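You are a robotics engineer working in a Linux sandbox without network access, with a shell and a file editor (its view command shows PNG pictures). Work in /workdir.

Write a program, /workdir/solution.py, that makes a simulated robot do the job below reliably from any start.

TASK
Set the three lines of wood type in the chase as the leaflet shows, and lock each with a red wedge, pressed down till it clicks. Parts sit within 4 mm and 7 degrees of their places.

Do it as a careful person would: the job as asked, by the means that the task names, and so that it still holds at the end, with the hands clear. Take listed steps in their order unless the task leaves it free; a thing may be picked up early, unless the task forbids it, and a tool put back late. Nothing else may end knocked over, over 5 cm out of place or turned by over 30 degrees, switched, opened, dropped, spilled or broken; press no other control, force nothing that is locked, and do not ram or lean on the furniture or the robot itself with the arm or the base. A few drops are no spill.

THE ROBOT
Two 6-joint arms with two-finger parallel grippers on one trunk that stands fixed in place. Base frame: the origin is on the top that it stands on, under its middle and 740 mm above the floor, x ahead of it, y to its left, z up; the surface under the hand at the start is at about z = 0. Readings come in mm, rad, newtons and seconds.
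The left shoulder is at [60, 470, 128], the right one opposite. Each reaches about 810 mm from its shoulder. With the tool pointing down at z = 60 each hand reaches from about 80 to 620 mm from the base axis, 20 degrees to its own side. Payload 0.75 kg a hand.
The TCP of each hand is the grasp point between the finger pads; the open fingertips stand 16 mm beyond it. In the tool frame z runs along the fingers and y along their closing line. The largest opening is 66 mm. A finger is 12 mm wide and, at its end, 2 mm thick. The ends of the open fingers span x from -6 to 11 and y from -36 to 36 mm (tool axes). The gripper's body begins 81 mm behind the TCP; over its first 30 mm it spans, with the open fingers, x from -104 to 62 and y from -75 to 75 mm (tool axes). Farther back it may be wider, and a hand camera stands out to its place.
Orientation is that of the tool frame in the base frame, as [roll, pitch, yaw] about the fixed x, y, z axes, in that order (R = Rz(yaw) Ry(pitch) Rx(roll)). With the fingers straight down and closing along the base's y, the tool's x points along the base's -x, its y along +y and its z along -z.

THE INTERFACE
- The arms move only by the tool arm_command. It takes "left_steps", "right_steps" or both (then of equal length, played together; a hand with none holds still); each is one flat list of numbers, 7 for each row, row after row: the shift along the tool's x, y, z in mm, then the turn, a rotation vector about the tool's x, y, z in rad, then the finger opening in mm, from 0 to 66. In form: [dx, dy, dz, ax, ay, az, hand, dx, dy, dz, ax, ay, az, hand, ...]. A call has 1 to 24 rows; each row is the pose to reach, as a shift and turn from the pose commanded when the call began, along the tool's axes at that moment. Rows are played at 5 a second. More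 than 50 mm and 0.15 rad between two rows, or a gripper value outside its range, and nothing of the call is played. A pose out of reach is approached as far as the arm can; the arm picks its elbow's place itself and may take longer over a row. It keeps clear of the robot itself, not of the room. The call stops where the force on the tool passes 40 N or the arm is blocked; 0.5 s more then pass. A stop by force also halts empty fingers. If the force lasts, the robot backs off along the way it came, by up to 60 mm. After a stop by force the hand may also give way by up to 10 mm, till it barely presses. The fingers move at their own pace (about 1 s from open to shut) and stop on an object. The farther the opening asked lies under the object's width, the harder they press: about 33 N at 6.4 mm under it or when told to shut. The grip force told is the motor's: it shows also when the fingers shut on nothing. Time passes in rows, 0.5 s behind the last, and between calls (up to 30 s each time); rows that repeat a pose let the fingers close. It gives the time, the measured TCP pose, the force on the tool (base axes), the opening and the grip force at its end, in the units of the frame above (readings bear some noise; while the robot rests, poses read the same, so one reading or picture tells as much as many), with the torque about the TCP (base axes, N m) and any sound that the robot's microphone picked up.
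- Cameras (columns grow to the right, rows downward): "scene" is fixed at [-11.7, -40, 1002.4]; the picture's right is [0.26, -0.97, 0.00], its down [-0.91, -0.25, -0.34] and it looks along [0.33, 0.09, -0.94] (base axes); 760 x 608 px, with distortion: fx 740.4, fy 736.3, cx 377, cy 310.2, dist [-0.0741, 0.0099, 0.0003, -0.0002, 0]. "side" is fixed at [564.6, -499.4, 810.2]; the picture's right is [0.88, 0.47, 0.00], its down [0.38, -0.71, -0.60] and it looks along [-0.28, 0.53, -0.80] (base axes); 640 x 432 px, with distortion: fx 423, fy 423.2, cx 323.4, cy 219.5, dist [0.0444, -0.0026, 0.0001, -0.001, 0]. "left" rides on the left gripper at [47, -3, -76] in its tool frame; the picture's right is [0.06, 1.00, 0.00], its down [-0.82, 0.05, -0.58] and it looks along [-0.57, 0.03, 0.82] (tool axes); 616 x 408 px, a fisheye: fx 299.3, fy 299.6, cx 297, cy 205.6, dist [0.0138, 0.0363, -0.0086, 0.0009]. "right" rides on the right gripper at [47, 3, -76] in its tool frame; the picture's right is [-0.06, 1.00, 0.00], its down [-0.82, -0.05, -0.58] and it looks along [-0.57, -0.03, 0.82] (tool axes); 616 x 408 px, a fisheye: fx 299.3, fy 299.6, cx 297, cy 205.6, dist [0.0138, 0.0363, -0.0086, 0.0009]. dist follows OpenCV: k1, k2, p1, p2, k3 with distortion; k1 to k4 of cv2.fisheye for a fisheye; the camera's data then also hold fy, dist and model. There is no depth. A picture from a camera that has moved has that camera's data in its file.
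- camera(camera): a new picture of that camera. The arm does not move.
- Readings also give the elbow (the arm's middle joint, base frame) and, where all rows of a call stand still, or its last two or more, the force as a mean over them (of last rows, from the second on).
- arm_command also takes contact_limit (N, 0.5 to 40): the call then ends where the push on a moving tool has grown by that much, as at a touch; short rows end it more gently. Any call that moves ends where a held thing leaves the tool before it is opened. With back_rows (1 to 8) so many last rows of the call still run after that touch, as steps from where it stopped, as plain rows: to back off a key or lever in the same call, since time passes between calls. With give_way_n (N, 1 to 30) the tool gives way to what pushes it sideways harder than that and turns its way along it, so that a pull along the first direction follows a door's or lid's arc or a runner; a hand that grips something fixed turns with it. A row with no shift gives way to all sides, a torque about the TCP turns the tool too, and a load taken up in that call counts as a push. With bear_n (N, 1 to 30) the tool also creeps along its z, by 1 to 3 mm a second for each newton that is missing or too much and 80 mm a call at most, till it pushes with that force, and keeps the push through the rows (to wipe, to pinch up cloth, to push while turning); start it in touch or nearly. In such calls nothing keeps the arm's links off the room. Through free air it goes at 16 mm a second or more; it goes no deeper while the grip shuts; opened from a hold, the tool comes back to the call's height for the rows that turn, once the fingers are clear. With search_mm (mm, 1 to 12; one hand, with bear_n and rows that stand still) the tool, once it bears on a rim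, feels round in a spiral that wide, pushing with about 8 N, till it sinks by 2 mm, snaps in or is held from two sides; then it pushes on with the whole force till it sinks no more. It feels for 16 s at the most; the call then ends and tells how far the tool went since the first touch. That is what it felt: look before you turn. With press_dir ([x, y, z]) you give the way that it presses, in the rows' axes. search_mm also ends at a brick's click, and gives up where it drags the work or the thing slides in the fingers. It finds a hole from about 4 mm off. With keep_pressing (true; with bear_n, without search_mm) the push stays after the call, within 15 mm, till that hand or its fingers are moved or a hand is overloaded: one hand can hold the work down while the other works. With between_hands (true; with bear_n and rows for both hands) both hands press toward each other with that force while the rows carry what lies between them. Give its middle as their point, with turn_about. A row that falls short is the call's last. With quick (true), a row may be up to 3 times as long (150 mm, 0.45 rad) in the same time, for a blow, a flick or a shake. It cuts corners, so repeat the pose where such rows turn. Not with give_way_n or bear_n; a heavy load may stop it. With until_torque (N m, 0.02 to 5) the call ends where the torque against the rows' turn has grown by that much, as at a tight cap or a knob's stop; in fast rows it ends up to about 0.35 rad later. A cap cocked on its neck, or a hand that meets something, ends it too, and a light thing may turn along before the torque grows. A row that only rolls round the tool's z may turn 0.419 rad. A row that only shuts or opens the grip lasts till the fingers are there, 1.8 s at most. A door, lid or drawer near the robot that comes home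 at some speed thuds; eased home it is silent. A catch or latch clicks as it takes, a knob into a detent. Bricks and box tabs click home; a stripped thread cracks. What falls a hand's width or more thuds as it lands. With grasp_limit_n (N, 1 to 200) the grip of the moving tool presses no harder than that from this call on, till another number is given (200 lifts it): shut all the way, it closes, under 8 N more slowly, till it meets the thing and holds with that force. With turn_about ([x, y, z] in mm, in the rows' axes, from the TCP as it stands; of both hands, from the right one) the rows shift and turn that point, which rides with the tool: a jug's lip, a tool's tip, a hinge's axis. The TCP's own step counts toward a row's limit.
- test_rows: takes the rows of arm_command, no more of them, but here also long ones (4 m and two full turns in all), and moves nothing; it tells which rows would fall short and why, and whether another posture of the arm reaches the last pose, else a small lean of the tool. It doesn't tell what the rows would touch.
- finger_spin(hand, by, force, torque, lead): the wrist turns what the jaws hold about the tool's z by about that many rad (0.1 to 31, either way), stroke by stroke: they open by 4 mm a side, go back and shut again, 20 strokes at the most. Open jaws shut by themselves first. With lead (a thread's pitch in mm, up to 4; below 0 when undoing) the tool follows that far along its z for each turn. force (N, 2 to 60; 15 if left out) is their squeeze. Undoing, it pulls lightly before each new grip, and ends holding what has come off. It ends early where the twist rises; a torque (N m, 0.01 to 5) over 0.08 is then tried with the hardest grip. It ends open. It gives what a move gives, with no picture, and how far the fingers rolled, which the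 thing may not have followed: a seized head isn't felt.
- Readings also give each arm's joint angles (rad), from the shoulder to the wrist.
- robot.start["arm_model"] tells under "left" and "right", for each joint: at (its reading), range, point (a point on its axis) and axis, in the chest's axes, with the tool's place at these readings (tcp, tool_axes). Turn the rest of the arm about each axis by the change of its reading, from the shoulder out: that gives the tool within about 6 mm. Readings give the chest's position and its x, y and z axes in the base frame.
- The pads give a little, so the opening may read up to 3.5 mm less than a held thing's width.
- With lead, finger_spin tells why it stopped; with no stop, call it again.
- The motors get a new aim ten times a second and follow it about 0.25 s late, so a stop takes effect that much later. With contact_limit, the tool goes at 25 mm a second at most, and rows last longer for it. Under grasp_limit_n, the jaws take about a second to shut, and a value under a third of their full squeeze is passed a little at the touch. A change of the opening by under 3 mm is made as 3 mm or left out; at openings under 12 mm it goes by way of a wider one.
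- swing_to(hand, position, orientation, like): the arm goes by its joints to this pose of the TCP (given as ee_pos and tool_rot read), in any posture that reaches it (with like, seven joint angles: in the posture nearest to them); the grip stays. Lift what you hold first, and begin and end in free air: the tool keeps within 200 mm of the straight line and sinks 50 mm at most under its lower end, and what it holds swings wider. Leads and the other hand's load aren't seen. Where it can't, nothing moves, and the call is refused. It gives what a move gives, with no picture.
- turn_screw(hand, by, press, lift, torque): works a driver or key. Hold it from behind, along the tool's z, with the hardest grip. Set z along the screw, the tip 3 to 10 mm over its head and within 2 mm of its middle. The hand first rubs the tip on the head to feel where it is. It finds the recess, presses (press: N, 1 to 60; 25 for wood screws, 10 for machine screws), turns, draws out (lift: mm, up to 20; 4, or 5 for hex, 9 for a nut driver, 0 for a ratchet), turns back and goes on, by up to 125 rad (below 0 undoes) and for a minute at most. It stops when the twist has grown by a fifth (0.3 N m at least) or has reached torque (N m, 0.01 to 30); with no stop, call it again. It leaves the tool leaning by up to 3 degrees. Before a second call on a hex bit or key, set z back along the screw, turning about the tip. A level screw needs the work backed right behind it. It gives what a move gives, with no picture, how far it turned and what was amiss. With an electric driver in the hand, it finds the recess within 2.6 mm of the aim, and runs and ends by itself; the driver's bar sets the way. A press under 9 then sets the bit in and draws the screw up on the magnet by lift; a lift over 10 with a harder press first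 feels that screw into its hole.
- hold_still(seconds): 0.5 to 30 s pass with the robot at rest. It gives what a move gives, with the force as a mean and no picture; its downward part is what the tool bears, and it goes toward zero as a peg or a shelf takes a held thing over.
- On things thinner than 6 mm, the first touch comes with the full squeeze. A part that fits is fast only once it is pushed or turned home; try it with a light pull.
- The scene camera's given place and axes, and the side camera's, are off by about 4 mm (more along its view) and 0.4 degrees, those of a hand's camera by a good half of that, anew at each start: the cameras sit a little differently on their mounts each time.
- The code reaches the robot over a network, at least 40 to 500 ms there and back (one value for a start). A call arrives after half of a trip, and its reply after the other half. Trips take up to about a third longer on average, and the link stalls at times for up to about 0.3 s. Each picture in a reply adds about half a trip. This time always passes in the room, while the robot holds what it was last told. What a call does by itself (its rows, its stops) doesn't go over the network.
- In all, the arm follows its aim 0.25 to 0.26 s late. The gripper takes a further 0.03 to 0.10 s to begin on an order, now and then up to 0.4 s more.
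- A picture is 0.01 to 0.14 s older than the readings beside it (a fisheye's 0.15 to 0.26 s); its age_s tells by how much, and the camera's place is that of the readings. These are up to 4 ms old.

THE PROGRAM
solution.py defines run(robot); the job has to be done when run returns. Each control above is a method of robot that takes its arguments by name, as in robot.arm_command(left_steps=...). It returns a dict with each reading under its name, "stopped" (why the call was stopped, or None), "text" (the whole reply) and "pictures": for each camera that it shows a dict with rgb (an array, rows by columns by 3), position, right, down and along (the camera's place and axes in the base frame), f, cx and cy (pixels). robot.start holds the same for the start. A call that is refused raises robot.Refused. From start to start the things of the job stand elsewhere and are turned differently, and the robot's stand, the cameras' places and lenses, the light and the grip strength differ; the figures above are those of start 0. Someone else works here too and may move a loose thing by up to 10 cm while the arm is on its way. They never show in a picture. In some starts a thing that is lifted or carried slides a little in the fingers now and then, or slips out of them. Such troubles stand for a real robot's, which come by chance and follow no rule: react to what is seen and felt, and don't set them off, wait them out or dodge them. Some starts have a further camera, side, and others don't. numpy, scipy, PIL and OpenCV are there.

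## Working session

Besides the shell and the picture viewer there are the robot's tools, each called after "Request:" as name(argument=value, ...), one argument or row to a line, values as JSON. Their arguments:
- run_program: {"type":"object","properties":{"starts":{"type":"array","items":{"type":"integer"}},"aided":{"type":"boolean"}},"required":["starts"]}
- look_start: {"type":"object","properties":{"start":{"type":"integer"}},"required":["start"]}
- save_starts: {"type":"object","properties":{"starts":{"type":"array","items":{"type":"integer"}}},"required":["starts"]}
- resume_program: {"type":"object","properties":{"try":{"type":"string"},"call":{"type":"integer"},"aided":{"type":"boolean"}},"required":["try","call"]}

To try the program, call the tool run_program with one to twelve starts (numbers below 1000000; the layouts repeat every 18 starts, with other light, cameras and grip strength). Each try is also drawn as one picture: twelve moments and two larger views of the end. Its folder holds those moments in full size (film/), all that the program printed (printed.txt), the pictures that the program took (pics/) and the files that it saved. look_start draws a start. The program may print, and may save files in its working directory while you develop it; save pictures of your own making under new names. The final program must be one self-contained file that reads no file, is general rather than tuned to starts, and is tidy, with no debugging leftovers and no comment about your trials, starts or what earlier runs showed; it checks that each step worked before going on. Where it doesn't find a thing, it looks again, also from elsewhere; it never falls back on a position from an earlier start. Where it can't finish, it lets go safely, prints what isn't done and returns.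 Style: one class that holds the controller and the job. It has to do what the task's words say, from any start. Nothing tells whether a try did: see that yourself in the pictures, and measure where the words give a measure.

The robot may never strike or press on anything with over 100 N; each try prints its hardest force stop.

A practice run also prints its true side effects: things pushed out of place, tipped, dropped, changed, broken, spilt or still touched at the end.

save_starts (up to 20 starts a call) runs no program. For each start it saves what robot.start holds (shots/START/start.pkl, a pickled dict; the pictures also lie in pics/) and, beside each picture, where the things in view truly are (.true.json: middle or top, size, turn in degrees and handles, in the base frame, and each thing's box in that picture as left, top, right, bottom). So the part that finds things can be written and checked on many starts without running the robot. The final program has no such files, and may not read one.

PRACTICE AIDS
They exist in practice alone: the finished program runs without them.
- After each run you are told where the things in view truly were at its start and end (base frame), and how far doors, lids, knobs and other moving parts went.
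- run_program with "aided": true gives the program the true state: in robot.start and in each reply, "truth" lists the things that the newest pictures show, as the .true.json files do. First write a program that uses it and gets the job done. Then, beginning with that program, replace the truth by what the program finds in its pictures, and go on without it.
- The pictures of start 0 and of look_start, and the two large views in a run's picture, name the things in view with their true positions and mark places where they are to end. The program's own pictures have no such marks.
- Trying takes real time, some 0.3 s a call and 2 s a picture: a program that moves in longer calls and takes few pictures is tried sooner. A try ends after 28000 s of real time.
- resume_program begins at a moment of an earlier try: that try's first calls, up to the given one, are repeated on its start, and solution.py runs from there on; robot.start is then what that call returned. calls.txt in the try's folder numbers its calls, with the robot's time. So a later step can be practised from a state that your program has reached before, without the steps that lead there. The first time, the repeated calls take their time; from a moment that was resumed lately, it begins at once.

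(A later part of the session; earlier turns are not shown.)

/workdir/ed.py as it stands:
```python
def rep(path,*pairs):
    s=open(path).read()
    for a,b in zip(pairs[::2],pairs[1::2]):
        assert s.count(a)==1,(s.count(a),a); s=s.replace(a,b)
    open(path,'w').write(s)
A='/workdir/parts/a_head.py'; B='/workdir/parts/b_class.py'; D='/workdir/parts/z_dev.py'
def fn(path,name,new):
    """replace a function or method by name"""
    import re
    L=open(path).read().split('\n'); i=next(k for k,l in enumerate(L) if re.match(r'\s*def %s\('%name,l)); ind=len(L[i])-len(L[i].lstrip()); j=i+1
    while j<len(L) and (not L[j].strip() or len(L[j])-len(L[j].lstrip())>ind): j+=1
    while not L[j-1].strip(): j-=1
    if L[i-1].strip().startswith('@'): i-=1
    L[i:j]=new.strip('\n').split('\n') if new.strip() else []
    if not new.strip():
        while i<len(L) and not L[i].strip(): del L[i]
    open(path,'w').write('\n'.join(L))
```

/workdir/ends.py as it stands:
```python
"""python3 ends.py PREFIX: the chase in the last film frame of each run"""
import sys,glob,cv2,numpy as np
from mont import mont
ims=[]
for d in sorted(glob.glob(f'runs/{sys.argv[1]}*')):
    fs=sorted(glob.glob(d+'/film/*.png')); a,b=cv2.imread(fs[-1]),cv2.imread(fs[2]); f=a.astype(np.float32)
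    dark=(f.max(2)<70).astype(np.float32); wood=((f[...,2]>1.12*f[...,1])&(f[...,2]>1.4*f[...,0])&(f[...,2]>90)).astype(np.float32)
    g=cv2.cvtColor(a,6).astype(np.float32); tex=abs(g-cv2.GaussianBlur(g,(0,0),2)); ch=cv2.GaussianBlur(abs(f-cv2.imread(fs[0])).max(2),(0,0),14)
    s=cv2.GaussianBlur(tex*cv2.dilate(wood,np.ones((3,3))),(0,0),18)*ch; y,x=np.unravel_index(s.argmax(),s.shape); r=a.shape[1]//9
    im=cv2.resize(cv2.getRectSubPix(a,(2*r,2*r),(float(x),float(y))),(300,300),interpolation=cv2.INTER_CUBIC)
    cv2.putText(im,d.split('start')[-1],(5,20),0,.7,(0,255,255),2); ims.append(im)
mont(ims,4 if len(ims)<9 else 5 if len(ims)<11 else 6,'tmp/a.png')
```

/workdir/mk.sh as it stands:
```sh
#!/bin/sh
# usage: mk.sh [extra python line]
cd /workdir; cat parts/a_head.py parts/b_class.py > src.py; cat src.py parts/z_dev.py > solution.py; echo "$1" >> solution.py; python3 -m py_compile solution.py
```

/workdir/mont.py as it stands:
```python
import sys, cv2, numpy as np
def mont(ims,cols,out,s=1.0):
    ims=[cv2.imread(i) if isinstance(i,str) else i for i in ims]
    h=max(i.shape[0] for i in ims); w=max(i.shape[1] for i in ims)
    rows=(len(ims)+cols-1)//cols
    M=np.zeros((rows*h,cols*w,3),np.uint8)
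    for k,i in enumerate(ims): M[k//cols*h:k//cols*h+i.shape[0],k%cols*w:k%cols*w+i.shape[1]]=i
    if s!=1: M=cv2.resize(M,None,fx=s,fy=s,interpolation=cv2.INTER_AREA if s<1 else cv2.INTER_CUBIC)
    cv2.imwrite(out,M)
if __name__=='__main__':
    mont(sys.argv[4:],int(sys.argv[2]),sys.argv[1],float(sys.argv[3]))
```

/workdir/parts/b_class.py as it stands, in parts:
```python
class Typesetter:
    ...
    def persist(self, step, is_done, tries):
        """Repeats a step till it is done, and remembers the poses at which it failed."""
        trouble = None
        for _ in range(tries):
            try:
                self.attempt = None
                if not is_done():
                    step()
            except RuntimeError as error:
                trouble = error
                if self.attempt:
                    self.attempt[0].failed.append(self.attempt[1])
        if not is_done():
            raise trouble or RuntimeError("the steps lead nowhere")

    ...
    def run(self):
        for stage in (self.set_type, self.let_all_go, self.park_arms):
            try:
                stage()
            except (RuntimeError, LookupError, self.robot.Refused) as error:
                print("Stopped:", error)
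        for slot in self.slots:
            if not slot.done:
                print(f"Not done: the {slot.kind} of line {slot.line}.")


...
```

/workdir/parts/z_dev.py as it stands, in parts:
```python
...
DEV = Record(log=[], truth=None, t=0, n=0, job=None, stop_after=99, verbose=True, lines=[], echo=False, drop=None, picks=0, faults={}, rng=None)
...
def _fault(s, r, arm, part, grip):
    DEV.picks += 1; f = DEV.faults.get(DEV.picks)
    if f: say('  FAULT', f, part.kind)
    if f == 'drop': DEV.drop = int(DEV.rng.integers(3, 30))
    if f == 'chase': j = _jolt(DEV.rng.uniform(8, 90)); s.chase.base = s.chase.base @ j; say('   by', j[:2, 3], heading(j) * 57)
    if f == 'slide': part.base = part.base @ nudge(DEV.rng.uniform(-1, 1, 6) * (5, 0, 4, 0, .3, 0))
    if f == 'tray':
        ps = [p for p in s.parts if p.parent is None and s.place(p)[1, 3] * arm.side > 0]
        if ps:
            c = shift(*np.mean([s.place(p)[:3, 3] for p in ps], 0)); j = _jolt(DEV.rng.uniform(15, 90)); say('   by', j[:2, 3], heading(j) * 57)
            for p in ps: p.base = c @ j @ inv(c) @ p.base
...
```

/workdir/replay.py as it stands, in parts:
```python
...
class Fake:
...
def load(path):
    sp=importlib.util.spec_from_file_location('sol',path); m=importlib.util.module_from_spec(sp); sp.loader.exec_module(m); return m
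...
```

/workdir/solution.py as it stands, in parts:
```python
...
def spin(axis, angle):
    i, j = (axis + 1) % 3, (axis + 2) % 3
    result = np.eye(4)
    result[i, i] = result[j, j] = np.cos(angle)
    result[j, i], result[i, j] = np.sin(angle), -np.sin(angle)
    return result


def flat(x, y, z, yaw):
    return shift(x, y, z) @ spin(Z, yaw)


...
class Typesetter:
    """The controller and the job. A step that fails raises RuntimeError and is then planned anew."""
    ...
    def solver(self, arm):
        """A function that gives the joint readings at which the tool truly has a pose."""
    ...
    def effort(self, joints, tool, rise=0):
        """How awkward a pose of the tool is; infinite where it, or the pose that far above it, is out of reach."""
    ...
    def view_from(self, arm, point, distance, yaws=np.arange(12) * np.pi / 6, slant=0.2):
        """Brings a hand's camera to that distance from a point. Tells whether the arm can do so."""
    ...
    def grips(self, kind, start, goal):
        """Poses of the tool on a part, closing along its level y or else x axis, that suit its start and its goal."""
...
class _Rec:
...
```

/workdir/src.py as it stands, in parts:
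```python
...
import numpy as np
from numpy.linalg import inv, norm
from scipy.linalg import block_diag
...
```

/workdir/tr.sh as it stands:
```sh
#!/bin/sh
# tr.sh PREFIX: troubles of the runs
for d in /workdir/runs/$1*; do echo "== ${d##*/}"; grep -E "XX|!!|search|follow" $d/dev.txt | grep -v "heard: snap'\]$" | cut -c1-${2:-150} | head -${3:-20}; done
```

Request:
run_program(
  starts=[158,159,160,161,162,163,164,165,166,167],
)

```text
start 158: the program ran to its end; ended at 1196 s after 550 calls; force stops 0; side effects: none; picture: runs/019_start158/film.png
truly, at the start (base frame, mm): type chase middle [338.0, -63.0, 7.0], turned 70.0 degrees; letter t block middle [299.0, -352.0, 18.0], turned 124.0 degrees; letter e block middle [457.0, 286.0, 18.0], turned 78.0 degrees; letter a block middle [395.0, -293.0, 18.0], turned 157.0 degrees; letter r block middle [364.0, 281.0, 18.0], turned -82.0 degrees; leaf ornament middle [288.0, 280.0, 18.0], turned -5.0 degrees; flower ornament middle [359.0, -355.0, 18.0], turned 9.0 degrees; letter g block middle [329.0, 143.0, 18.0], turned 34.0 degrees; letter l block middle [440.0, 220.0, 18.0], turned 151.0 degrees; letter u block middle [433.0, -239.0, 18.0], turned -93.0 degrees; letter e block middle [456.0, -299.0, 18.0], turned 44.0 degrees; letter c block middle [258.0, -417.0, 18.0], turned -2.0 degrees; letter r block middle [258.0, -224.0, 18.0], turned 162.0 degrees; letter e block middle [277.0, 91.0, 18.0], turned 82.0 degrees; letter a block middle [423.0, 123.0, 18.0], turned 104.0 degrees; letter t block middle [334.0, 93.0, 18.0], turned 23.0 degrees
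truly, at the end (base frame, mm): type chase middle [338.0, -62.0, 7.0], turned 70.0 degrees; letter t block middle [377.0, -102.0, 17.0], turned 70.0 degrees; letter e block middle [370.0, -122.0, 17.0], turned 70.0 degrees; letter a block middle [299.0, -27.0, 17.0], turned 70.0 degrees; letter r block middle [399.0, -39.0, 17.0], turned 70.0 degrees; leaf ornament middle [280.0, -79.0, 17.0], turned 70.0 degrees; flower ornament middle [356.0, -13.0, 17.0], turned 70.0 degrees; letter g block middle [344.0, -43.0, 17.0], turned 70.0 degrees; letter l block middle [337.0, -64.0, 17.0], turned 70.0 degrees; letter u block middle [331.0, -85.0, 17.0], turned 70.0 degrees; letter e block middle [392.0, -60.0, 17.0], turned 70.0 degrees; letter c block middle [406.0, -19.0, 17.0], turned 70.0 degrees; letter r block middle [291.0, -48.0, 17.0], turned 70.0 degrees; letter e block middle [306.0, -6.0, 17.0], turned 70.0 degrees; letter a block middle [385.0, -81.0, 17.0], turned 70.0 degrees; letter t block middle [313.0, 15.0, 17.0], turned 70.0 degrees
[550 1196s] END done 19 cpu 80 troubles 1

start 159: the program ran to its end; ended at 1066 s after 539 calls; force stops 0; side effects: none; picture: runs/019_start159/film.png
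truly, at the start (base frame, mm): type chase middle [297.0, 42.0, 7.0], turned -162.0 degrees; letter t block middle [418.0, -181.0, 18.0], turned 68.0 degrees; letter e block middle [409.0, 333.0, 18.0], turned -31.0 degrees; letter a block middle [363.0, -194.0, 18.0], turned -98.0 degrees; letter r block middle [345.0, 395.0, 18.0], turned 2.0 degrees; leaf ornament middle [288.0, 379.0, 18.0], turned -5.0 degrees; flower ornament middle [359.0, -256.0, 18.0], turned 9.0 degrees; letter g block middle [303.0, 219.0, 18.0], turned -135.0 degrees; letter l block middle [281.0, 265.0, 18.0], turned -90.0 degrees; letter u block middle [452.0, -124.0, 18.0], turned -165.0 degrees; letter e block middle [454.0, -265.0, 18.0], turned -73.0 degrees; letter c block middle [408.0, -289.0, 18.0], turned 4.0 degrees; letter r block middle [258.0, -276.0, 18.0], turned 66.0 degrees; letter e block middle [350.0, 210.0, 18.0], turned -86.0 degrees; letter a block middle [454.0, 250.0, 18.0], turned 108.0 degrees; letter t block middle [332.0, 266.0, 18.0], turned 107.0 degrees
truly, at the end (base frame, mm): type chase middle [297.0, 43.0, 7.0], turned -162.0 degrees; letter t block middle [305.0, 97.0, 17.0], turned -162.0 degrees; letter e block middle [263.0, 83.0, 17.0], turned -162.0 degrees; letter a block middle [293.0, -10.0, 17.0], turned -162.0 degrees; letter r block middle [242.0, 77.0, 17.0], turned -162.0 degrees; leaf ornament middle [346.0, 6.0, 17.0], turned -162.0 degrees; flower ornament middle [247.0, 26.0, 17.0], turned 18.0 degrees; letter g block middle [278.0, 36.0, 17.0], turned -162.0 degrees; letter l block middle [299.0, 43.0, 17.0], turned -162.0 degrees; letter u block middle [320.0, 50.0, 17.0], turned -162.0 degrees; letter e block middle [326.0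, 103.0, 17.0], turned -162.0 degrees; letter c block middle [221.0, 71.0, 17.0], turned -162.0 degrees; letter r block middle [314.0, -4.0, 17.0], turned -162.0 degrees; letter e block middle [341.0, 57.0, 17.0], turned -162.0 degrees; letter a block middle [284.0, 90.0, 17.0], turned -162.0 degrees; letter t block middle [251.0, -24.0, 17.0], turned -162.0 degrees
[539 1066s] END done 19 cpu 77 troubles 1

start 160: the program ran to its end; ended at 1000 s after 493 calls; force stops 0; side effects: none; picture: runs/019_start160/film.png
truly, at the start (base frame, mm): type chase middle [263.0, 36.0, 7.0], turned -78.0 degrees; letter t block middle [359.0, -316.0, 18.0], turned 69.0 degrees; letter e block middle [374.0, 267.0, 18.0], turned -88.0 degrees; letter a block middle [292.0, -302.0, 18.0], turned 76.0 degrees; letter r block middle [499.0, 325.0, 12.0], turned 178.0 degrees; leaf ornament middle [288.0, 380.0, 18.0], turned -5.0 degrees; flower ornament middle [359.0, -255.0, 18.0], turned 9.0 degrees; letter g block middle [368.0, 360.0, 18.0], turned 88.0 degrees; letter l block middle [290.0, 285.0, 18.0], turned 95.0 degrees; letter u block middle [409.0, -126.0, 18.0], turned 133.0 degrees; letter e block middle [368.0, -204.0, 18.0], turned 146.0 degrees; letter c block middle [301.0, -230.0, 18.0], turned -6.0 degrees; letter r block middle [267.0, -168.0, 18.0], turned 12.0 degrees; letter e block middle [363.0, 211.0, 18.0], turned -99.0 degrees; letter a block middle [431.0, 267.0, 18.0], turned -99.0 degrees; letter t block middle [317.0, 206.0, 18.0], turned 91.0 degrees
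truly, at the end (base frame, mm): type chase middle [263.0, 36.0, 7.0], turned -78.0 degrees; letter t block middle [325.0, -16.0, 17.0], turned -78.0 degrees; letter e block middle [205.0, 71.0, 17.0], turned -78.0 degrees; letter a block middle [214.0, 28.0, 17.0], turned -78.0 degrees; letter r block middle [223.0, -15.0, 17.0], turned -78.0 degrees; leaf ornament middle [305.0, 81.0, 17.0], turned -78.0 degrees; flower ornament middle [274.0, -16.0, 17.0], turned -78.0 degrees; letter g block middle [268.0, 17.0, 17.0], turned -78.0 degrees; letter l block middle [263.0, 39.0, 17.0], turned -78.0 degrees; letter u block middle [258.0, 60.0, 17.0], turned -78.0 degrees; letter e block middle [320.0, 5.0, 17.0], turned -78.0 degrees; letter c block middle [227.0, -37.0, 17.0], turned -78.0 degrees; letter r block middle [310.0, 48.0, 17.0], turned -78.0 degrees; letter e block middle [254.0, 82.0, 17.0], turned -78.0 degrees; letter a block middle [316.0, 27.0, 17.0], turned -78.0 degrees; letter t block middle [210.0, 50.0, 17.0], turned -78.0 degrees
[493 1000s] END done 19 cpu 67 troubles 1

start 161: the program ran to its end; ended at 1113 s after 536 calls; force stops 0; side effects: none; picture: runs/019_start161/film.png
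truly, at the start (base frame, mm): type chase middle [307.0, 43.0, 7.0], turned 171.0 degrees; letter t block middle [458.0, -201.0, 18.0], turned 152.0 degrees; letter e block middle [460.0, 398.0, 18.0], turned 22.0 degrees; letter a block middle [284.0, -215.0, 18.0], turned 50.0 degrees; letter r block middle [305.0, 215.0, 18.0], turned 111.0 degrees; leaf ornament middle [288.0, 379.0, 18.0], turned -5.0 degrees; flower ornament middle [357.0, -243.0, 18.0], turned 109.0 degrees; letter g block middle [343.0, 367.0, 18.0], turned -96.0 degrees; letter l block middle [281.0, 265.0, 18.0], turned -90.0 degrees; letter u block middle [433.0, -139.0, 18.0], turned -94.0 degrees; letter e block middle [447.0, -306.0, 18.0], turned -97.0 degrees; letter c block middle [383.0, -320.0, 18.0], turned 162.0 degrees; letter r block middle [271.0, -166.0, 18.0], turned 171.0 degrees; letter e block middle [347.0, 265.0, 18.0], turned -111.0 degrees; letter a block middle [427.0, 277.0, 18.0], turned -69.0 degrees; letter t block middle [328.0, 431.0, 12.0], turned -90.0 degrees
truly, at the end (base frame, mm): type chase middle [307.0, 43.0, 7.0], turned 171.0 degrees; letter t block middle [237.0, 3.0, 17.0], turned 171.0 degrees; letter e block middle [354.0, 36.0, 17.0], turned 171.0 degrees; letter a block middle [280.0, -3.0, 17.0], turned 171.0 degrees; letter r block middle [273.0, 98.0, 17.0], turned 171.0 degrees; leaf ornament middle [335.0, -11.0, 17.0], turned 171.0 degrees; flower ornament middle [255.0, 51.0, 17.0], turned -9.0 degrees; letter g block middle [288.0, 46.0, 17.0], turned 171.0 degrees; letter l block middle [309.0, 42.0, 17.0], turned 171.0 degrees; letter u block middle [331.0, 39.0, 17.0], turned 171.0 degrees; letter e block middle [361.0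, 85.0, 17.0], turned 172.0 degrees; letter c block middle [252.0, 102.0, 17.0], turned 171.0 degrees; letter r block middle [302.0, -6.0, 17.0], turned 171.0 degrees; letter e block middle [295.0, 95.0, 17.0], turned 171.0 degrees; letter a block middle [317.0, 92.0, 17.0], turned 171.0 degrees; letter t block middle [339.0, 88.0, 17.0], turned 171.0 degrees
[536 1112s] END done 19 cpu 82 troubles 1

start 162: the program ran to its end; ended at 1482 s after 646 calls; force stops 0; side effects: none; picture: runs/019_start162/film.png
truly, at the start (base frame, mm): type chase middle [276.0, 36.0, 7.0], turned 164.0 degrees; letter t block middle [456.0, -178.0, 18.0], turned -80.0 degrees; letter e block middle [414.0, 253.0, 18.0], turned 174.0 degrees; letter a block middle [294.0, -324.0, 18.0], turned 56.0 degrees; letter r block middle [425.0, 329.0, 18.0], turned -155.0 degrees; leaf ornament middle [303.0, 314.0, 18.0], turned 89.0 degrees; flower ornament middle [317.0, -216.0, 18.0], turned -174.0 degrees; letter g block middle [361.0, 224.0, 18.0], turned 120.0 degrees; letter l block middle [510.0, 321.0, 12.0], turned 173.0 degrees; letter u block middle [277.0, -140.0, 18.0], turned 159.0 degrees; letter e block middle [415.0, -250.0, 18.0], turned -5.0 degrees; letter c block middle [434.0, -309.0, 18.0], turned -84.0 degrees; letter r block middle [388.0, -191.0, 18.0], turned -178.0 degrees; letter e block middle [299.0, 203.0, 18.0], turned 171.0 degrees; letter a block middle [456.0, 265.0, 18.0], turned 108.0 degrees; letter t block middle [356.0, 265.0, 18.0], turned -89.0 degrees
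truly, at the end (base frame, mm): type chase middle [235.0, 74.0, 7.0], turned 166.0 degrees; letter t block middle [270.0, 115.0, 17.0], turned 166.0 degrees; letter e block middle [183.0, 37.0, 17.0], turned 166.0 degrees; letter a block middle [249.0, 121.0, 17.0], turned 166.0 degrees; letter r block middle [225.0, 26.0, 17.0], turned 166.0 degrees; leaf ornament middle [258.0, 17.0, 17.0], turned 166.0 degrees; flower ornament middle [184.0, 87.0, 17.0], turned -14.0 degrees; letter g block middle [216.0, 79.0, 17.0], turned 166.0 degrees; letter l block middle [237.0, 74.0, 17.0], turned 166.0 degrees; letter u block middle [259.0, 68.0, 17.0], turned 166.0 degrees; letter e block middle [228.0, 126.0, 17.0], turned 166.0 degrees; letter c block middle [185.0, 138.0, 17.0], turned 166.0 degrees; letter r block middle [206.0, 132.0, 17.0], turned 166.0 degrees; letter e block middle [281.0, 63.0, 17.0], turned 166.0 degrees; letter a block middle [204.0, 31.0, 17.0], turned 166.0 degrees; letter t block middle [161.0, 42.0, 17.0], turned 166.0 degrees
[646 1482s] END done 19 cpu 84 troubles 1

start 163: the program ran to its end; ended at 1103 s after 533 calls; force stops 0; side effects: none; picture: runs/019_start163/film.png
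truly, at the start (base frame, mm): type chase middle [389.0, 11.0, 7.0], turned 2.0 degrees; letter t block middle [296.0, -136.0, 18.0], turned -18.0 degrees; letter e block middle [451.0, 382.0, 18.0], turned -25.0 degrees; letter a block middle [432.0, -181.0, 18.0], turned 175.0 degrees; letter r block middle [360.0, 386.0, 18.0], turned -81.0 degrees; leaf ornament middle [298.0, 378.0, 18.0], turned -92.0 degrees; flower ornament middle [380.0, -292.0, 18.0], turned -55.0 degrees; letter g block middle [431.0, 275.0, 18.0], turned -6.0 degrees; letter l block middle [278.0, 269.0, 18.0], turned -89.0 degrees; letter u block middle [433.0, -139.0, 18.0], turned -93.0 degrees; letter e block middle [435.0, -255.0, 18.0], turned -84.0 degrees; letter c block middle [439.0, -318.0, 18.0], turned -70.0 degrees; letter r block middle [285.0, -305.0, 18.0], turned 19.0 degrees; letter e block middle [236.0, 149.0, 12.0], turned -96.0 degrees; letter a block middle [267.0, 219.0, 18.0], turned 108.0 degrees; letter t block middle [389.0, 254.0, 18.0], turned -155.0 degrees
truly, at the end (base frame, mm): type chase middle [390.0, 11.0, 7.0], turned 2.0 degrees; letter t block middle [368.0, -40.0, 17.0], turned 2.0 degrees; letter e block middle [430.0, 61.0, 17.0], turned 2.0 degrees; letter a block middle [390.0, -38.0, 17.0], turned 2.0 degrees; letter r block middle [386.0, 60.0, 17.0], turned 2.0 degrees; leaf ornament middle [352.0, 58.0, 17.0], turned 2.0 degrees; flower ornament middle [443.0, 13.0, 17.0], turned 2.0 degrees; letter g block middle [409.0, 11.0, 17.0], turned 2.0 degrees; letter l block middle [387.0, 11.0, 17.0], turned 2.0 degrees; letter u block middle [365.0, 10.0, 17.0], turned 2.0 degrees; letter e block middle [343.0, 9.0, 17.0], turned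 2.0 degrees; letter c block middle [456.0, -35.0, 17.0], turned 2.0 degrees; letter r block middle [434.0, -36.0, 17.0], turned 2.0 degrees; letter e block middle [346.0, -41.0, 17.0], turned 3.0 degrees; letter a block middle [408.0, 61.0, 17.0], turned 2.0 degrees; letter t block middle [452.0, 62.0, 17.0], turned 2.0 degrees
[533 1103s] END done 19 cpu 84 troubles 0

start 164: the program ran to its end; ended at 1180 s after 545 calls; force stops 0; side effects: none; picture: runs/019_start164/film.png
truly, at the start (base frame, mm): type chase middle [311.0, 33.0, 7.0], turned 94.0 degrees; letter t block middle [421.0, -188.0, 18.0], turned -94.0 degrees; letter e block middle [422.0, 380.0, 18.0], turned -172.0 degrees; letter a block middle [319.0, -307.0, 18.0], turned -87.0 degrees; letter r block middle [368.0, 370.0, 18.0], turned -138.0 degrees; leaf ornament middle [288.0, 380.0, 18.0], turned -5.0 degrees; flower ornament middle [368.0, -222.0, 18.0], turned 66.0 degrees; letter g block middle [369.0, 202.0, 18.0], turned -162.0 degrees; letter l block middle [281.0, 265.0, 18.0], turned -90.0 degrees; letter u block middle [416.0, -129.0, 18.0], turned -90.0 degrees; letter e block middle [378.0, -287.0, 18.0], turned -53.0 degrees; letter c block middle [427.0, -298.0, 18.0], turned -81.0 degrees; letter r block middle [271.0, -136.0, 18.0], turned -83.0 degrees; letter e block middle [226.0, 159.0, 12.0], turned -116.0 degrees; letter a block middle [458.0, 260.0, 18.0], turned -47.0 degrees; letter t block middle [369.0, 271.0, 18.0], turned -88.0 degrees
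truly, at the end (base frame, mm): type chase middle [311.0, 33.0, 7.0], turned 94.0 degrees; letter t block middle [361.0, 13.0, 17.0], turned 94.0 degrees; letter e block middle [258.0, 72.0, 17.0], turned 94.0 degrees; letter a block middle [261.0, 50.0, 17.0], turned 94.0 degrees; letter r block middle [262.0, 28.0, 17.0], turned 94.0 degrees; leaf ornament middle [265.0, -6.0, 17.0], turned 94.0 degrees; flower ornament middle [307.0, 86.0, 17.0], turned -86.0 degrees; letter g block middle [309.0, 53.0, 17.0], turned 94.0 degrees; letter l block middle [311.0, 31.0, 17.0], turned 94.0 degrees; letter u block middle [313.0, 9.0, 17.0], turned 94.0 degrees; letter e block middle [364.0, -9.0, 17.0], turned 94.0 degrees; letter c block middle [356.0, 101.0, 17.0], turned 94.0 degrees; letter r block middle [358.0, 79.0, 17.0], turned 94.0 degrees; letter e block middle [359.0, 57.0, 17.0], turned 94.0 degrees; letter a block middle [360.0, 35.0, 17.0], turned 94.0 degrees; letter t block middle [257.0, 94.0, 17.0], turned 94.0 degrees
[545 1180s] END done 19 cpu 76 troubles 0

start 165: the program ran to its end; ended at 1200 s after 571 calls; force stops 0; side effects: none; picture: runs/019_start165/film.png
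truly, at the start (base frame, mm): type chase middle [393.0, -68.0, 7.0], turned -86.0 degrees; letter t block middle [434.0, -298.0, 18.0], turned -97.0 degrees; letter e block middle [437.0, 279.0, 18.0], turned -90.0 degrees; letter a block middle [410.0, -252.0, 18.0], turned 8.0 degrees; letter r block middle [392.0, 275.0, 18.0], turned 137.0 degrees; leaf ornament middle [288.0, 280.0, 18.0], turned -5.0 degrees; flower ornament middle [289.0, -269.0, 18.0], turned -56.0 degrees; letter g block middle [461.0, 229.0, 18.0], turned 132.0 degrees; letter l block middle [301.0, 229.0, 18.0], turned -119.0 degrees; letter u block middle [307.0, -424.0, 18.0], turned 30.0 degrees; letter e block middle [404.0, -462.0, 12.0], turned 92.0 degrees; letter c block middle [347.0, -354.0, 18.0], turned -83.0 degrees; letter r block middle [425.0, -354.0, 18.0], turned 178.0 degrees; letter e block middle [337.0, 100.0, 18.0], turned -153.0 degrees; letter a block middle [283.0, 172.0, 18.0], turned -82.0 degrees; letter t block middle [455.0, 182.0, 18.0], turned 99.0 degrees
truly, at the end (base frame, mm): type chase middle [393.0, -68.0, 7.0], turned -86.0 degrees; letter t block middle [447.0, -129.0, 17.0], turned -86.0 degrees; letter e block middle [345.0, -92.0, 17.0], turned -86.0 degrees; letter a block middle [444.0, -85.0, 17.0], turned -86.0 degrees; letter r block middle [347.0, -114.0, 17.0], turned -86.0 degrees; leaf ornament middle [440.0, -30.0, 17.0], turned -86.0 degrees; flower ornament middle [397.0, -121.0, 17.0], turned 94.0 degrees; letter g block middle [395.0, -88.0, 17.0], turned -86.0 degrees; letter l block middle [394.0, -66.0, 17.0], turned -86.0 degrees; letter u block middle [391.0, -44.0, 17.0], turned -86.0 degrees; letter e block middle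 [445.0, -107.0, 17.0], turned -86.0 degrees; letter c block middle [349.0, -136.0, 17.0], turned -86.0 degrees; letter r block middle [442.0, -63.0, 17.0], turned -86.0 degrees; letter e block middle [341.0, -25.0, 17.0], turned -86.0 degrees; letter a block middle [345.0, -70.0, 17.0], turned -86.0 degrees; letter t block middle [342.0, -47.0, 17.0], turned -86.0 degrees
[571 1200s] END done 19 cpu 86 troubles 1

start 166: the program ran to its end; ended at 1054 s after 525 calls; force stops 0; side effects: none; picture: runs/019_start166/film.png
truly, at the start (base frame, mm): type chase middle [375.0, 20.0, 7.0], turned -81.0 degrees; letter t block middle [253.0, -324.0, 18.0], turned 152.0 degrees; letter e block middle [349.0, 364.0, 18.0], turned -44.0 degrees; letter a block middle [426.0, -333.0, 18.0], turned 151.0 degrees; letter r block middle [399.0, 334.0, 18.0], turned -175.0 degrees; leaf ornament middle [288.0, 379.0, 18.0], turned -5.0 degrees; flower ornament middle [346.0, -257.0, 18.0], turned 6.0 degrees; letter g block middle [506.0, 288.0, 12.0], turned 7.0 degrees; letter l block middle [289.0, 214.0, 18.0], turned 127.0 degrees; letter u block middle [274.0, -262.0, 18.0], turned -136.0 degrees; letter e block middle [422.0, -260.0, 18.0], turned -87.0 degrees; letter c block middle [410.0, -157.0, 18.0], turned -48.0 degrees; letter r block middle [280.0, -136.0, 18.0], turned -89.0 degrees; letter e block middle [313.0, 265.0, 18.0], turned 165.0 degrees; letter a block middle [452.0, 261.0, 18.0], turned 130.0 degrees; letter t block middle [460.0, 357.0, 18.0], turned 1.0 degrees
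truly, at the end (base frame, mm): type chase middle [376.0, 20.0, 7.0], turned -81.0 degrees; letter t block middle [435.0, -35.0, 17.0], turned -81.0 degrees; letter e block middle [369.0, 65.0, 17.0], turned -81.0 degrees; letter a block middle [427.0, 8.0, 17.0], turned -81.0 degrees; letter r block middle [424.0, 30.0, 17.0], turned -81.0 degrees; leaf ornament middle [419.0, 63.0, 17.0], turned -81.0 degrees; flower ornament middle [384.0, -33.0, 17.0], turned 99.0 degrees; letter g block middle [379.0, 0.0, 17.0], turned -81.0 degrees; letter l block middle [376.0, 22.0, 17.0], turned -81.0 degrees; letter u block middle [372.0, 44.0, 17.0], turned -81.0 degrees; letter e block middle [431.0, -14.0, 17.0], turned -81.0 degrees; letter c block middle [338.0, -51.0, 17.0], turned -81.0 degrees; letter r block middle [334.0, -30.0, 17.0], turned -81.0 degrees; letter e block middle [320.0, 57.0, 17.0], turned -80.0 degrees; letter a block middle [327.0, 14.0, 17.0], turned -81.0 degrees; letter t block middle [324.0, 36.0, 17.0], turned -81.0 degrees
[525 1054s] END done 19 cpu 76 troubles 1

start 167: the program ran to its end; ended at 1183 s after 557 calls; force stops 0; side effects: none; picture: runs/019_start167/film.png
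truly, at the start (base frame, mm): type chase middle [364.0, -56.0, 7.0], turned 176.0 degrees; letter t block middle [373.0, -283.0, 18.0], turned -75.0 degrees; letter e block middle [461.0, 251.0, 18.0], turned 70.0 degrees; letter a block middle [304.0, -342.0, 18.0], turned 148.0 degrees; letter r block middle [299.0, 221.0, 18.0], turned -42.0 degrees; leaf ornament middle [288.0, 279.0, 18.0], turned -5.0 degrees; flower ornament middle [289.0, -294.0, 18.0], turned -1.0 degrees; letter g block middle [384.0, 180.0, 18.0], turned -69.0 degrees; letter l block middle [328.0, 167.0, 18.0], turned -143.0 degrees; letter u block middle [433.0, -239.0, 18.0], turned -94.0 degrees; letter e block middle [300.0, -411.0, 18.0], turned 168.0 degrees; letter c block middle [432.0, -351.0, 18.0], turned -118.0 degrees; letter r block middle [303.0, -239.0, 18.0], turned 170.0 degrees; letter e block middle [261.0, 92.0, 18.0], turned 163.0 degrees; letter a block middle [431.0, 167.0, 18.0], turned -99.0 degrees; letter t block middle [303.0, 112.0, 18.0], turned -90.0 degrees
truly, at the end (base frame, mm): type chase middle [365.0, -56.0, 7.0], turned 176.0 degrees; letter t block middle [297.0, -101.0, 17.0], turned 176.0 degrees; letter e block middle [348.0, -5.0, 17.0], turned 176.0 degrees; letter a block middle [341.0, -104.0, 17.0], turned 176.0 degrees; letter r block middle [326.0, -4.0, 17.0], turned 176.0 degrees; leaf ornament middle [396.0, -107.0, 17.0], turned 176.0 degrees; flower ornament middle [312.0, -52.0, 17.0], turned 176.0 degrees; letter g block middle [345.0, -55.0, 17.0], turned 176.0 degrees; letter l block middle [367.0, -56.0, 17.0], turned 176.0 degrees; letter u block middle [389.0, -58.0, 17.0], turned 176.0 degrees; letter e block middle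 [411.0, -59.0, 17.0], turned 176.0 degrees; letter c block middle [304.0, -2.0, 17.0], turned 176.0 degrees; letter r block middle [363.0, -105.0, 17.0], turned 176.0 degrees; letter e block middle [414.0, -9.0, 17.0], turned 176.0 degrees; letter a block middle [370.0, -7.0, 17.0], turned 176.0 degrees; letter t block middle [392.0, -7.0, 17.0], turned 176.0 degrees
[557 1183s] END done 19 cpu 91 troubles 0
```

```bash
cd /workdir && cp src.py tmp/src_v6.py; ./tr.sh 019 110 6 | grep -B1 -v "^==" | grep -v "^--"; python3 ends.py 019; grep -E "calibrated|placed" runs/019_start162/dev.txt | cut -c1-120 | head -8
```

```text
== 019_start158
[398 858s]    XX pick the wedge is not where it was
== 019_start159
[80 180s]    XX pick the T is not where it was
== 019_start160
[268 543s]    XX pick the C is not where it was
== 019_start161
[119 265s]   follow_chase
[174 379s]    XX pick the flower is not where it was
== 019_start162
[21 50s]    XX calibrate the chase did not stay in view of the right camera
== 019_start165
[102 228s]    XX pick the E is not where it was
== 019_start166
[175 362s]    XX pick the flower is not where it was
[38 92s] calibrated right fingers 4 mount [ 4.6 -0.5  2.3] off [12.9  0.4  3.7 -1.3  0.9 16.9]
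[76 192s] calibrated left fingers 4 mount [3.7 1.4 1.9] off [-20.8 -10.9  20.3   2.1 -61.8 -38.7]
[113 278s]   placed T [ 0.4 -0.4 -0.1  0.1  0.3  0.3] True chase [236.2  75.4] 165.5
[130 310s]   placed E [-0.2  0.2 -0.2 -0.   0.2 -0. ] True chase [236.   75.5] 165.4
[147 343s]   placed A [-1.  -0.4 -0.6  0.5  0.  -0.3] True chase [235.5  75.6] 165.4
[163 374s]   placed R [-1.5  0.2 -0.4  0.5 -0.4 -0.1] True chase [235.6  76.1] 165.3
[181 410s]   placed leaf [-0.2  0.3  0.3  0.5 -0.  -0.1] True chase [235.5  75.9] 165.4
[205 463s]   placed flower [-0.5 -0.4  0.4 -0.1  0.3 -0.1] True chase [235.5  75.3] 165.5
```

View /workdir/tmp/a.png

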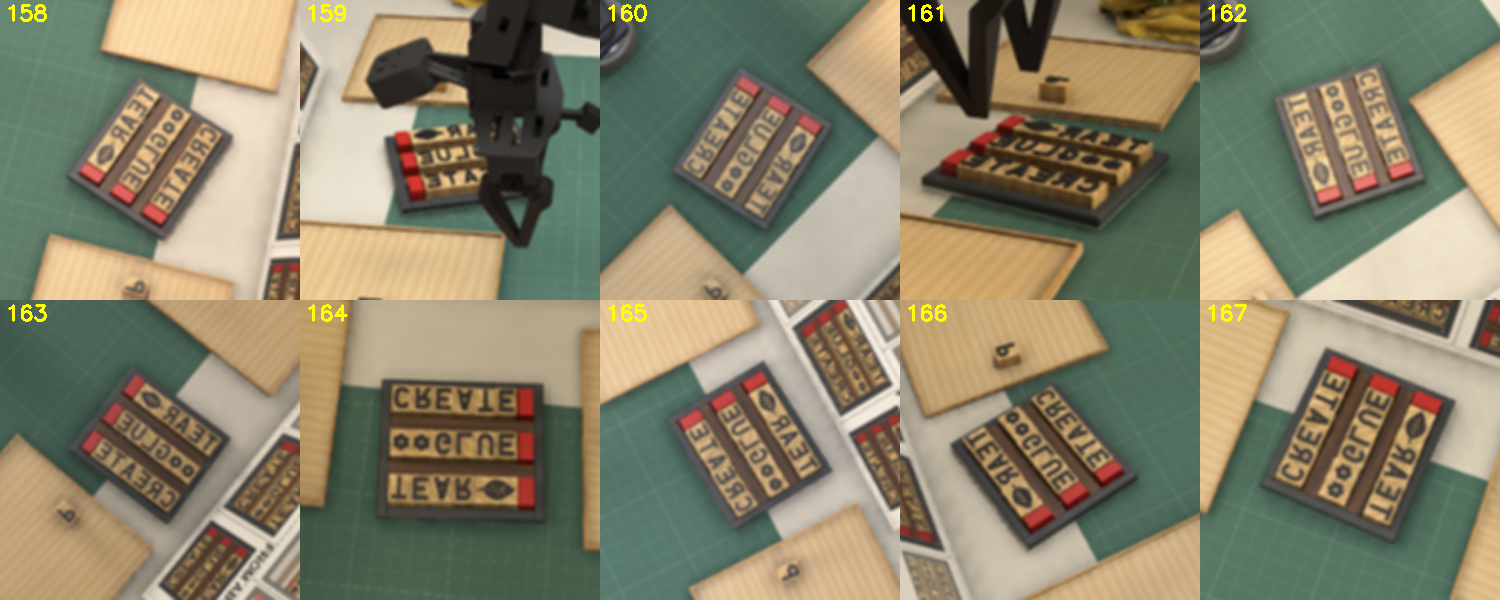

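```bash
cd /workdir && for d in runs/018* runs/019*; do echo -n "$(grep -c 'heard: snap' $d/dev.txt)/$(grep '!!' $d/dev.txt | grep -vc "heard: snap'\]") "; done; echo; cat > reach.py <<'EOF'
import numpy as np,itertools
from replay import Fake,load
m=load('/workdir/solution.py'); f=Fake('019_start163'); job=m.Typesetter(m._Rec(f)); job.travel=lambda *a:None
for x in (160,200,260,330,400,430):
    row=[]
    for y in (0,60,120,160):
        n=[]
        for arm in job.arms:
            mid=np.array([x,y,0.]); ah=np.arctan2(*(mid-arm.stand.base[:3,3])[[1,0]])
            n.append(sum(job.view_from(arm,mid,d,ah+t+np.array([-.3,0,.3]),.27) for d,t in job.CALIBRATION_VIEWS))
        bad=0; worst=0; S=[job.solver(a) for a in job.arms]
        for yaw in np.arange(8)*np.pi/4+.1:
            job.chase.base=m.flat(x,y,0,yaw); w=0
            for s in (job.slots[i] for i in (0,5,10,15,16,17,18)):
                g=job.chase.base@s.frame; start=m.flat(300,300,17.5,0)
                gs=[g,g@m.spin(2,np.pi)] if s.kind in('wedge','flower') else [g]
                w=max(w,min(job.effort(j,G@grip,38) for G in gs for grip in job.grips(s.kind,start,G) for j in S))
            bad+=w==np.inf; worst=max(worst,w if w<np.inf else 0)
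        row.append('%d,%d bad%d w%.1f'%(*n,bad,worst))
    print(x,' | '.join(row))
EOF
python3 reach.py
```

```text
3/0 3/0 3/0 3/0 3/0 3/0 3/0 3/0 3/0 3/0 3/0 3/0 3/0 3/0 3/0 3/0 3/0 3/0 
160 7,7 bad6 w1.4 | 7,7 bad6 w1.4 | 4,7 bad4 w1.4 | 2,7 bad2 w1.6
200 7,7 bad2 w4.6 | 7,7 bad1 w3.2 | 4,7 bad2 w0.9 | 2,7 bad0 w0.7
260 7,7 bad0 w0.4 | 7,7 bad0 w0.4 | 3,7 bad0 w0.3 | 2,7 bad0 w0.2
330 7,7 bad0 w0.2 | 6,7 bad0 w0.1 | 3,7 bad0 w0.0 | 3,7 bad0 w0.0
400 7,7 bad0 w0.8 | 5,7 bad0 w0.7 | 3,7 bad0 w0.7 | 1,7 bad0 w0.7
430 7,7 bad0 w2.1 | 3,7 bad2 w1.3 | 2,7 bad0 w1.4 | 1,7 bad0 w1.4
```

```bash
cd /workdir && cat > tmp/e46.py <<'EOF'
from ed import *
rep(D,'''    DEV.picks += 1; f = DEV.faults.get(DEV.picks)
''','''    DEV.picks += 1; f = DEV.faults.get(DEV.picks)
    if part.kind == 'wedge': DEV.wedges = getattr(DEV, 'wedges', 0) + 1; f = DEV.faults.get(-DEV.wedges)
''')
rep(B,'''            except RuntimeError as error:
                trouble = error
''','''            except (RuntimeError, LinAlgError) as error:
                trouble = error
''','''            except (RuntimeError, LookupError, self.robot.Refused) as error:''','''            except (RuntimeError, LookupError, LinAlgError, self.robot.Refused) as error:''')
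rep(A,'from numpy.linalg import inv, norm','from numpy.linalg import LinAlgError, inv, norm')
EOF
PYTHONPATH=. python3 tmp/e46.py && ./mk.sh "DEV.faults={4:'drop',11:'drop',-2:'drop',-5:'drop'}"
```

```text
(no output)
```

Request:
run_program(
  starts=[150,151,153,157],
  aided=true,
)

```text
start 150: the program ran to its end; ended at 1295 s after 601 calls; force stops 0; side effects: none; picture: runs/020_start150/film.png
truly, at the start (base frame, mm): type chase middle [261.0, 68.0, 7.0], turned 179.0 degrees; letter t block middle [434.0, -207.0, 18.0], turned -40.0 degrees; letter e block middle [437.0, 379.0, 18.0], turned -90.0 degrees; letter a block middle [298.0, -186.0, 18.0], turned -129.0 degrees; letter r block middle [345.0, 389.0, 18.0], turned 74.0 degrees; leaf ornament middle [288.0, 380.0, 18.0], turned -5.0 degrees; flower ornament middle [329.0, -252.0, 18.0], turned 112.0 degrees; letter g block middle [332.0, 267.0, 18.0], turned 142.0 degrees; letter l block middle [281.0, 265.0, 18.0], turned -90.0 degrees; letter u block middle [463.0, -141.0, 18.0], turned -160.0 degrees; letter e block middle [415.0, -154.0, 18.0], turned -121.0 degrees; letter c block middle [364.0, -328.0, 18.0], turned 99.0 degrees; letter r block middle [256.0, -138.0, 18.0], turned -161.0 degrees; letter e block middle [363.0, 211.0, 18.0], turned -99.0 degrees; letter a block middle [431.0, 267.0, 18.0], turned -99.0 degrees; letter t block middle [283.0, 200.0, 18.0], turned -148.0 degrees
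truly, at the end (base frame, mm): type chase middle [261.0, 68.0, 7.0], turned 179.0 degrees; letter t block middle [196.0, 19.0, 17.0], turned 179.0 degrees; letter e block middle [355.0, 278.0, 18.0], turned -134.0 degrees; letter a block middle [240.0, 19.0, 17.0], turned 179.0 degrees; letter r block middle [262.0, 19.0, 17.0], turned 179.0 degrees; leaf ornament middle [296.0, 19.0, 17.0], turned 179.0 degrees; flower ornament middle [208.0, 69.0, 17.0], turned 179.0 degrees; letter g block middle [241.0, 68.0, 17.0], turned 179.0 degrees; letter l block middle [263.0, 68.0, 17.0], turned 179.0 degrees; letter u block middle [285.0, 67.0, 17.0], turned 179.0 degrees; letter e block middle [218.0, 19.0, 17.0], turned 179.0 degrees; letter c block middle [198.0, 118.0, 17.0], turned 179.0 degrees; letter r block middle [220.0, 119.0, 17.0], turned 179.0 degrees; letter e block middle [307.0, 68.0, 17.0], turned 179.0 degrees; letter a block middle [264.0, 118.0, 17.0], turned 179.0 degrees; letter t block middle [286.0, 118.0, 17.0], turned 179.0 degrees
Stopped: no E was found
Not done: the E of line 3.
Not done: the wedge of line 1.
Not done: the wedge of line 2.
Not done: the wedge of line 3.
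[601 1295s] END done 15 cpu 153 troubles 2

start 151: the program ran to its end; ended at 1232 s after 575 calls; force stops 0; side effects: none; picture: runs/020_start151/film.png
truly, at the start (base frame, mm): type chase middle [328.0, -42.0, 7.0], turned -87.0 degrees; letter t block middle [261.0, -435.0, 18.0], turned -135.0 degrees; letter e block middle [391.0, 161.0, 18.0], turned 127.0 degrees; letter a block middle [374.0, -303.0, 18.0], turned 165.0 degrees; letter r block middle [343.0, 298.0, 18.0], turned -62.0 degrees; leaf ornament middle [367.0, 94.0, 18.0], turned 172.0 degrees; flower ornament middle [367.0, -384.0, 18.0], turned -75.0 degrees; letter g block middle [452.0, 242.0, 18.0], turned 57.0 degrees; letter l block middle [305.0, 89.0, 18.0], turned 103.0 degrees; letter u block middle [440.0, -278.0, 18.0], turned 134.0 degrees; letter e block middle [439.0, -330.0, 18.0], turned 2.0 degrees; letter c block middle [436.0, -411.0, 18.0], turned -82.0 degrees; letter r block middle [259.0, -259.0, 18.0], turned 46.0 degrees; letter e block middle [277.0, 129.0, 18.0], turned -84.0 degrees; letter a block middle [456.0, 160.0, 18.0], turned -100.0 degrees; letter t block middle [327.0, 169.0, 18.0], turned 76.0 degrees
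truly, at the end (base frame, mm): type chase middle [328.0, -42.0, 7.0], turned -87.0 degrees; letter t block middle [381.0, -104.0, 17.0], turned -87.0 degrees; letter e block middle [277.0, 2.0, 17.0], turned -87.0 degrees; letter a block middle [379.0, -60.0, 17.0], turned -87.0 degrees; letter r block middle [378.0, -38.0, 17.0], turned -87.0 degrees; leaf ornament middle [375.0, -5.0, 17.0], turned -87.0 degrees; flower ornament middle [331.0, -95.0, 17.0], turned 93.0 degrees; letter g block middle [329.0, -62.0, 17.0], turned -87.0 degrees; letter l block middle [329.0, -40.0, 17.0], turned -87.0 degrees; letter u block middle [327.0, -18.0, 17.0], turned -87.0 degrees; letter e block middle [380.0, -82.0, 17.0], turned -87.0 degrees; letter c block middle [282.0, -109.0, 17.0], turned -87.0 degrees; letter r block middle [281.0, -87.0, 17.0], turned -87.0 degrees; letter e block middle [326.0, 4.0, 17.0], turned -87.0 degrees; letter a block middle [279.0, -43.0, 17.0], turned -87.0 degrees; letter t block middle [278.0, -21.0, 17.0], turned -87.0 degrees
[575 1232s] END done 19 cpu 72 troubles 4

start 153: the program ran to its end; ended at 1263 s after 621 calls; force stops 0; side effects: none; picture: runs/020_start153/film.png
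truly, at the start (base frame, mm): type chase middle [289.0, 42.0, 7.0], turned -178.0 degrees; letter t block middle [426.0, -193.0, 18.0], turned 47.0 degrees; letter e block middle [437.0, 379.0, 18.0], turned -90.0 degrees; letter a block middle [462.0, -299.0, 18.0], turned -57.0 degrees; letter r block middle [342.0, 397.0, 18.0], turned -148.0 degrees; leaf ornament middle [288.0, 380.0, 18.0], turned -5.0 degrees; flower ornament middle [304.0, -320.0, 18.0], turned -100.0 degrees; letter g block middle [431.0, 325.0, 18.0], turned -92.0 degrees; letter l block middle [281.0, 265.0, 18.0], turned -90.0 degrees; letter u block middle [433.0, -139.0, 18.0], turned -93.0 degrees; letter e block middle [278.0, -143.0, 18.0], turned -95.0 degrees; letter c block middle [296.0, -250.0, 18.0], turned -173.0 degrees; letter r block middle [378.0, -188.0, 18.0], turned 75.0 degrees; letter e block middle [338.0, 221.0, 18.0], turned 47.0 degrees; letter a block middle [431.0, 267.0, 18.0], turned -99.0 degrees; letter t block middle [310.0, 317.0, 18.0], turned 25.0 degrees
truly, at the end (base frame, mm): type chase middle [289.0, 43.0, 7.0], turned -178.0 degrees; letter t block middle [227.0, -10.0, 17.0], turned -178.0 degrees; letter e block middle [336.0, 45.0, 17.0], turned -178.0 degrees; letter a block middle [271.0, -8.0, 17.0], turned -178.0 degrees; letter r block middle [293.0, -6.0, 17.0], turned -178.0 degrees; leaf ornament middle [326.0, -5.0, 17.0], turned -178.0 degrees; flower ornament middle [236.0, 40.0, 17.0], turned 2.0 degrees; letter g block middle [269.0, 43.0, 17.0], turned -178.0 degrees; letter l block middle [291.0, 43.0, 17.0], turned -178.0 degrees; letter u block middle [314.0, 44.0, 17.0], turned -178.0 degrees; letter e block middle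 [249.0, -8.0, 17.0], turned -178.0 degrees; letter c block middle [224.0, 89.0, 17.0], turned -178.0 degrees; letter r block middle [246.0, 91.0, 17.0], turned -178.0 degrees; letter e block middle [334.0, 93.0, 17.0], turned -178.0 degrees; letter a block middle [290.0, 92.0, 17.0], turned -178.0 degrees; letter t block middle [312.0, 92.0, 17.0], turned -178.0 degrees
[621 1263s] END done 19 cpu 79 troubles 4

start 157: the program ran to its end; ended at 1530 s after 605 calls; force stops 0; side effects: none; picture: runs/020_start157/film.png
truly, at the start (base frame, mm): type chase middle [306.0, 34.0, 7.0], turned 54.0 degrees; letter t block middle [434.0, -198.0, 18.0], turned -97.0 degrees; letter e block middle [414.0, 398.0, 18.0], turned 85.0 degrees; letter a block middle [364.0, -193.0, 18.0], turned -98.0 degrees; letter r block middle [464.0, 188.0, 18.0], turned 87.0 degrees; leaf ornament middle [288.0, 380.0, 18.0], turned -5.0 degrees; flower ornament middle [347.0, -282.0, 18.0], turned -132.0 degrees; letter g block middle [431.0, 325.0, 18.0], turned -92.0 degrees; letter l block middle [324.0, 248.0, 18.0], turned 36.0 degrees; letter u block middle [318.0, -200.0, 18.0], turned -14.0 degrees; letter e block middle [432.0, -242.0, 18.0], turned 179.0 degrees; letter c block middle [434.0, -309.0, 18.0], turned -84.0 degrees; letter r block middle [283.0, -252.0, 18.0], turned -62.0 degrees; letter e block middle [285.0, 314.0, 18.0], turned 163.0 degrees; letter a block middle [378.0, 204.0, 18.0], turned -176.0 degrees; letter t block middle [386.0, 278.0, 18.0], turned 82.0 degrees
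truly, at the end (base frame, mm): type chase middle [306.0, 34.0, 7.0], turned 54.0 degrees; letter t block middle [331.0, -15.0, 17.0], turned 53.0 degrees; letter e block middle [278.0, -3.0, 17.0], turned 53.0 degrees; letter a block middle [345.0, 3.0, 17.0], turned 54.0 degrees; letter r block middle [371.0, 39.0, 17.0], turned 54.0 degrees; leaf ornament middle [245.0, 35.0, 17.0], turned 54.0 degrees; flower ornament middle [337.0, 77.0, 17.0], turned -126.0 degrees; letter g block middle [317.0, 50.0, 17.0], turned 54.0 degrees; letter l block middle [304.0, 33.0, 17.0], turned 54.0 degrees; letter u block middle [292.0, 15.0, 17.0], turned 54.0 degrees; letter e block middle [357.0, 21.0, 17.0], turned 54.0 degrees; letter c block middle [384.0, 56.0, 17.0], turned 54.0 degrees; letter r block middle [265.0, 62.0, 17.0], turned 54.0 degrees; letter e block middle [291.0, 98.0, 17.0], turned 54.0 degrees; letter a block middle [278.0, 80.0, 17.0], turned 54.0 degrees; letter t block middle [304.0, 115.0, 17.0], turned 54.0 degrees
Stopped: no E was found
Not done: the E of line 3.
Not done: the wedge of line 1.
Not done: the wedge of line 2.
Not done: the wedge of line 3.
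[605 1530s] END done 15 cpu 158 troubles 5
```

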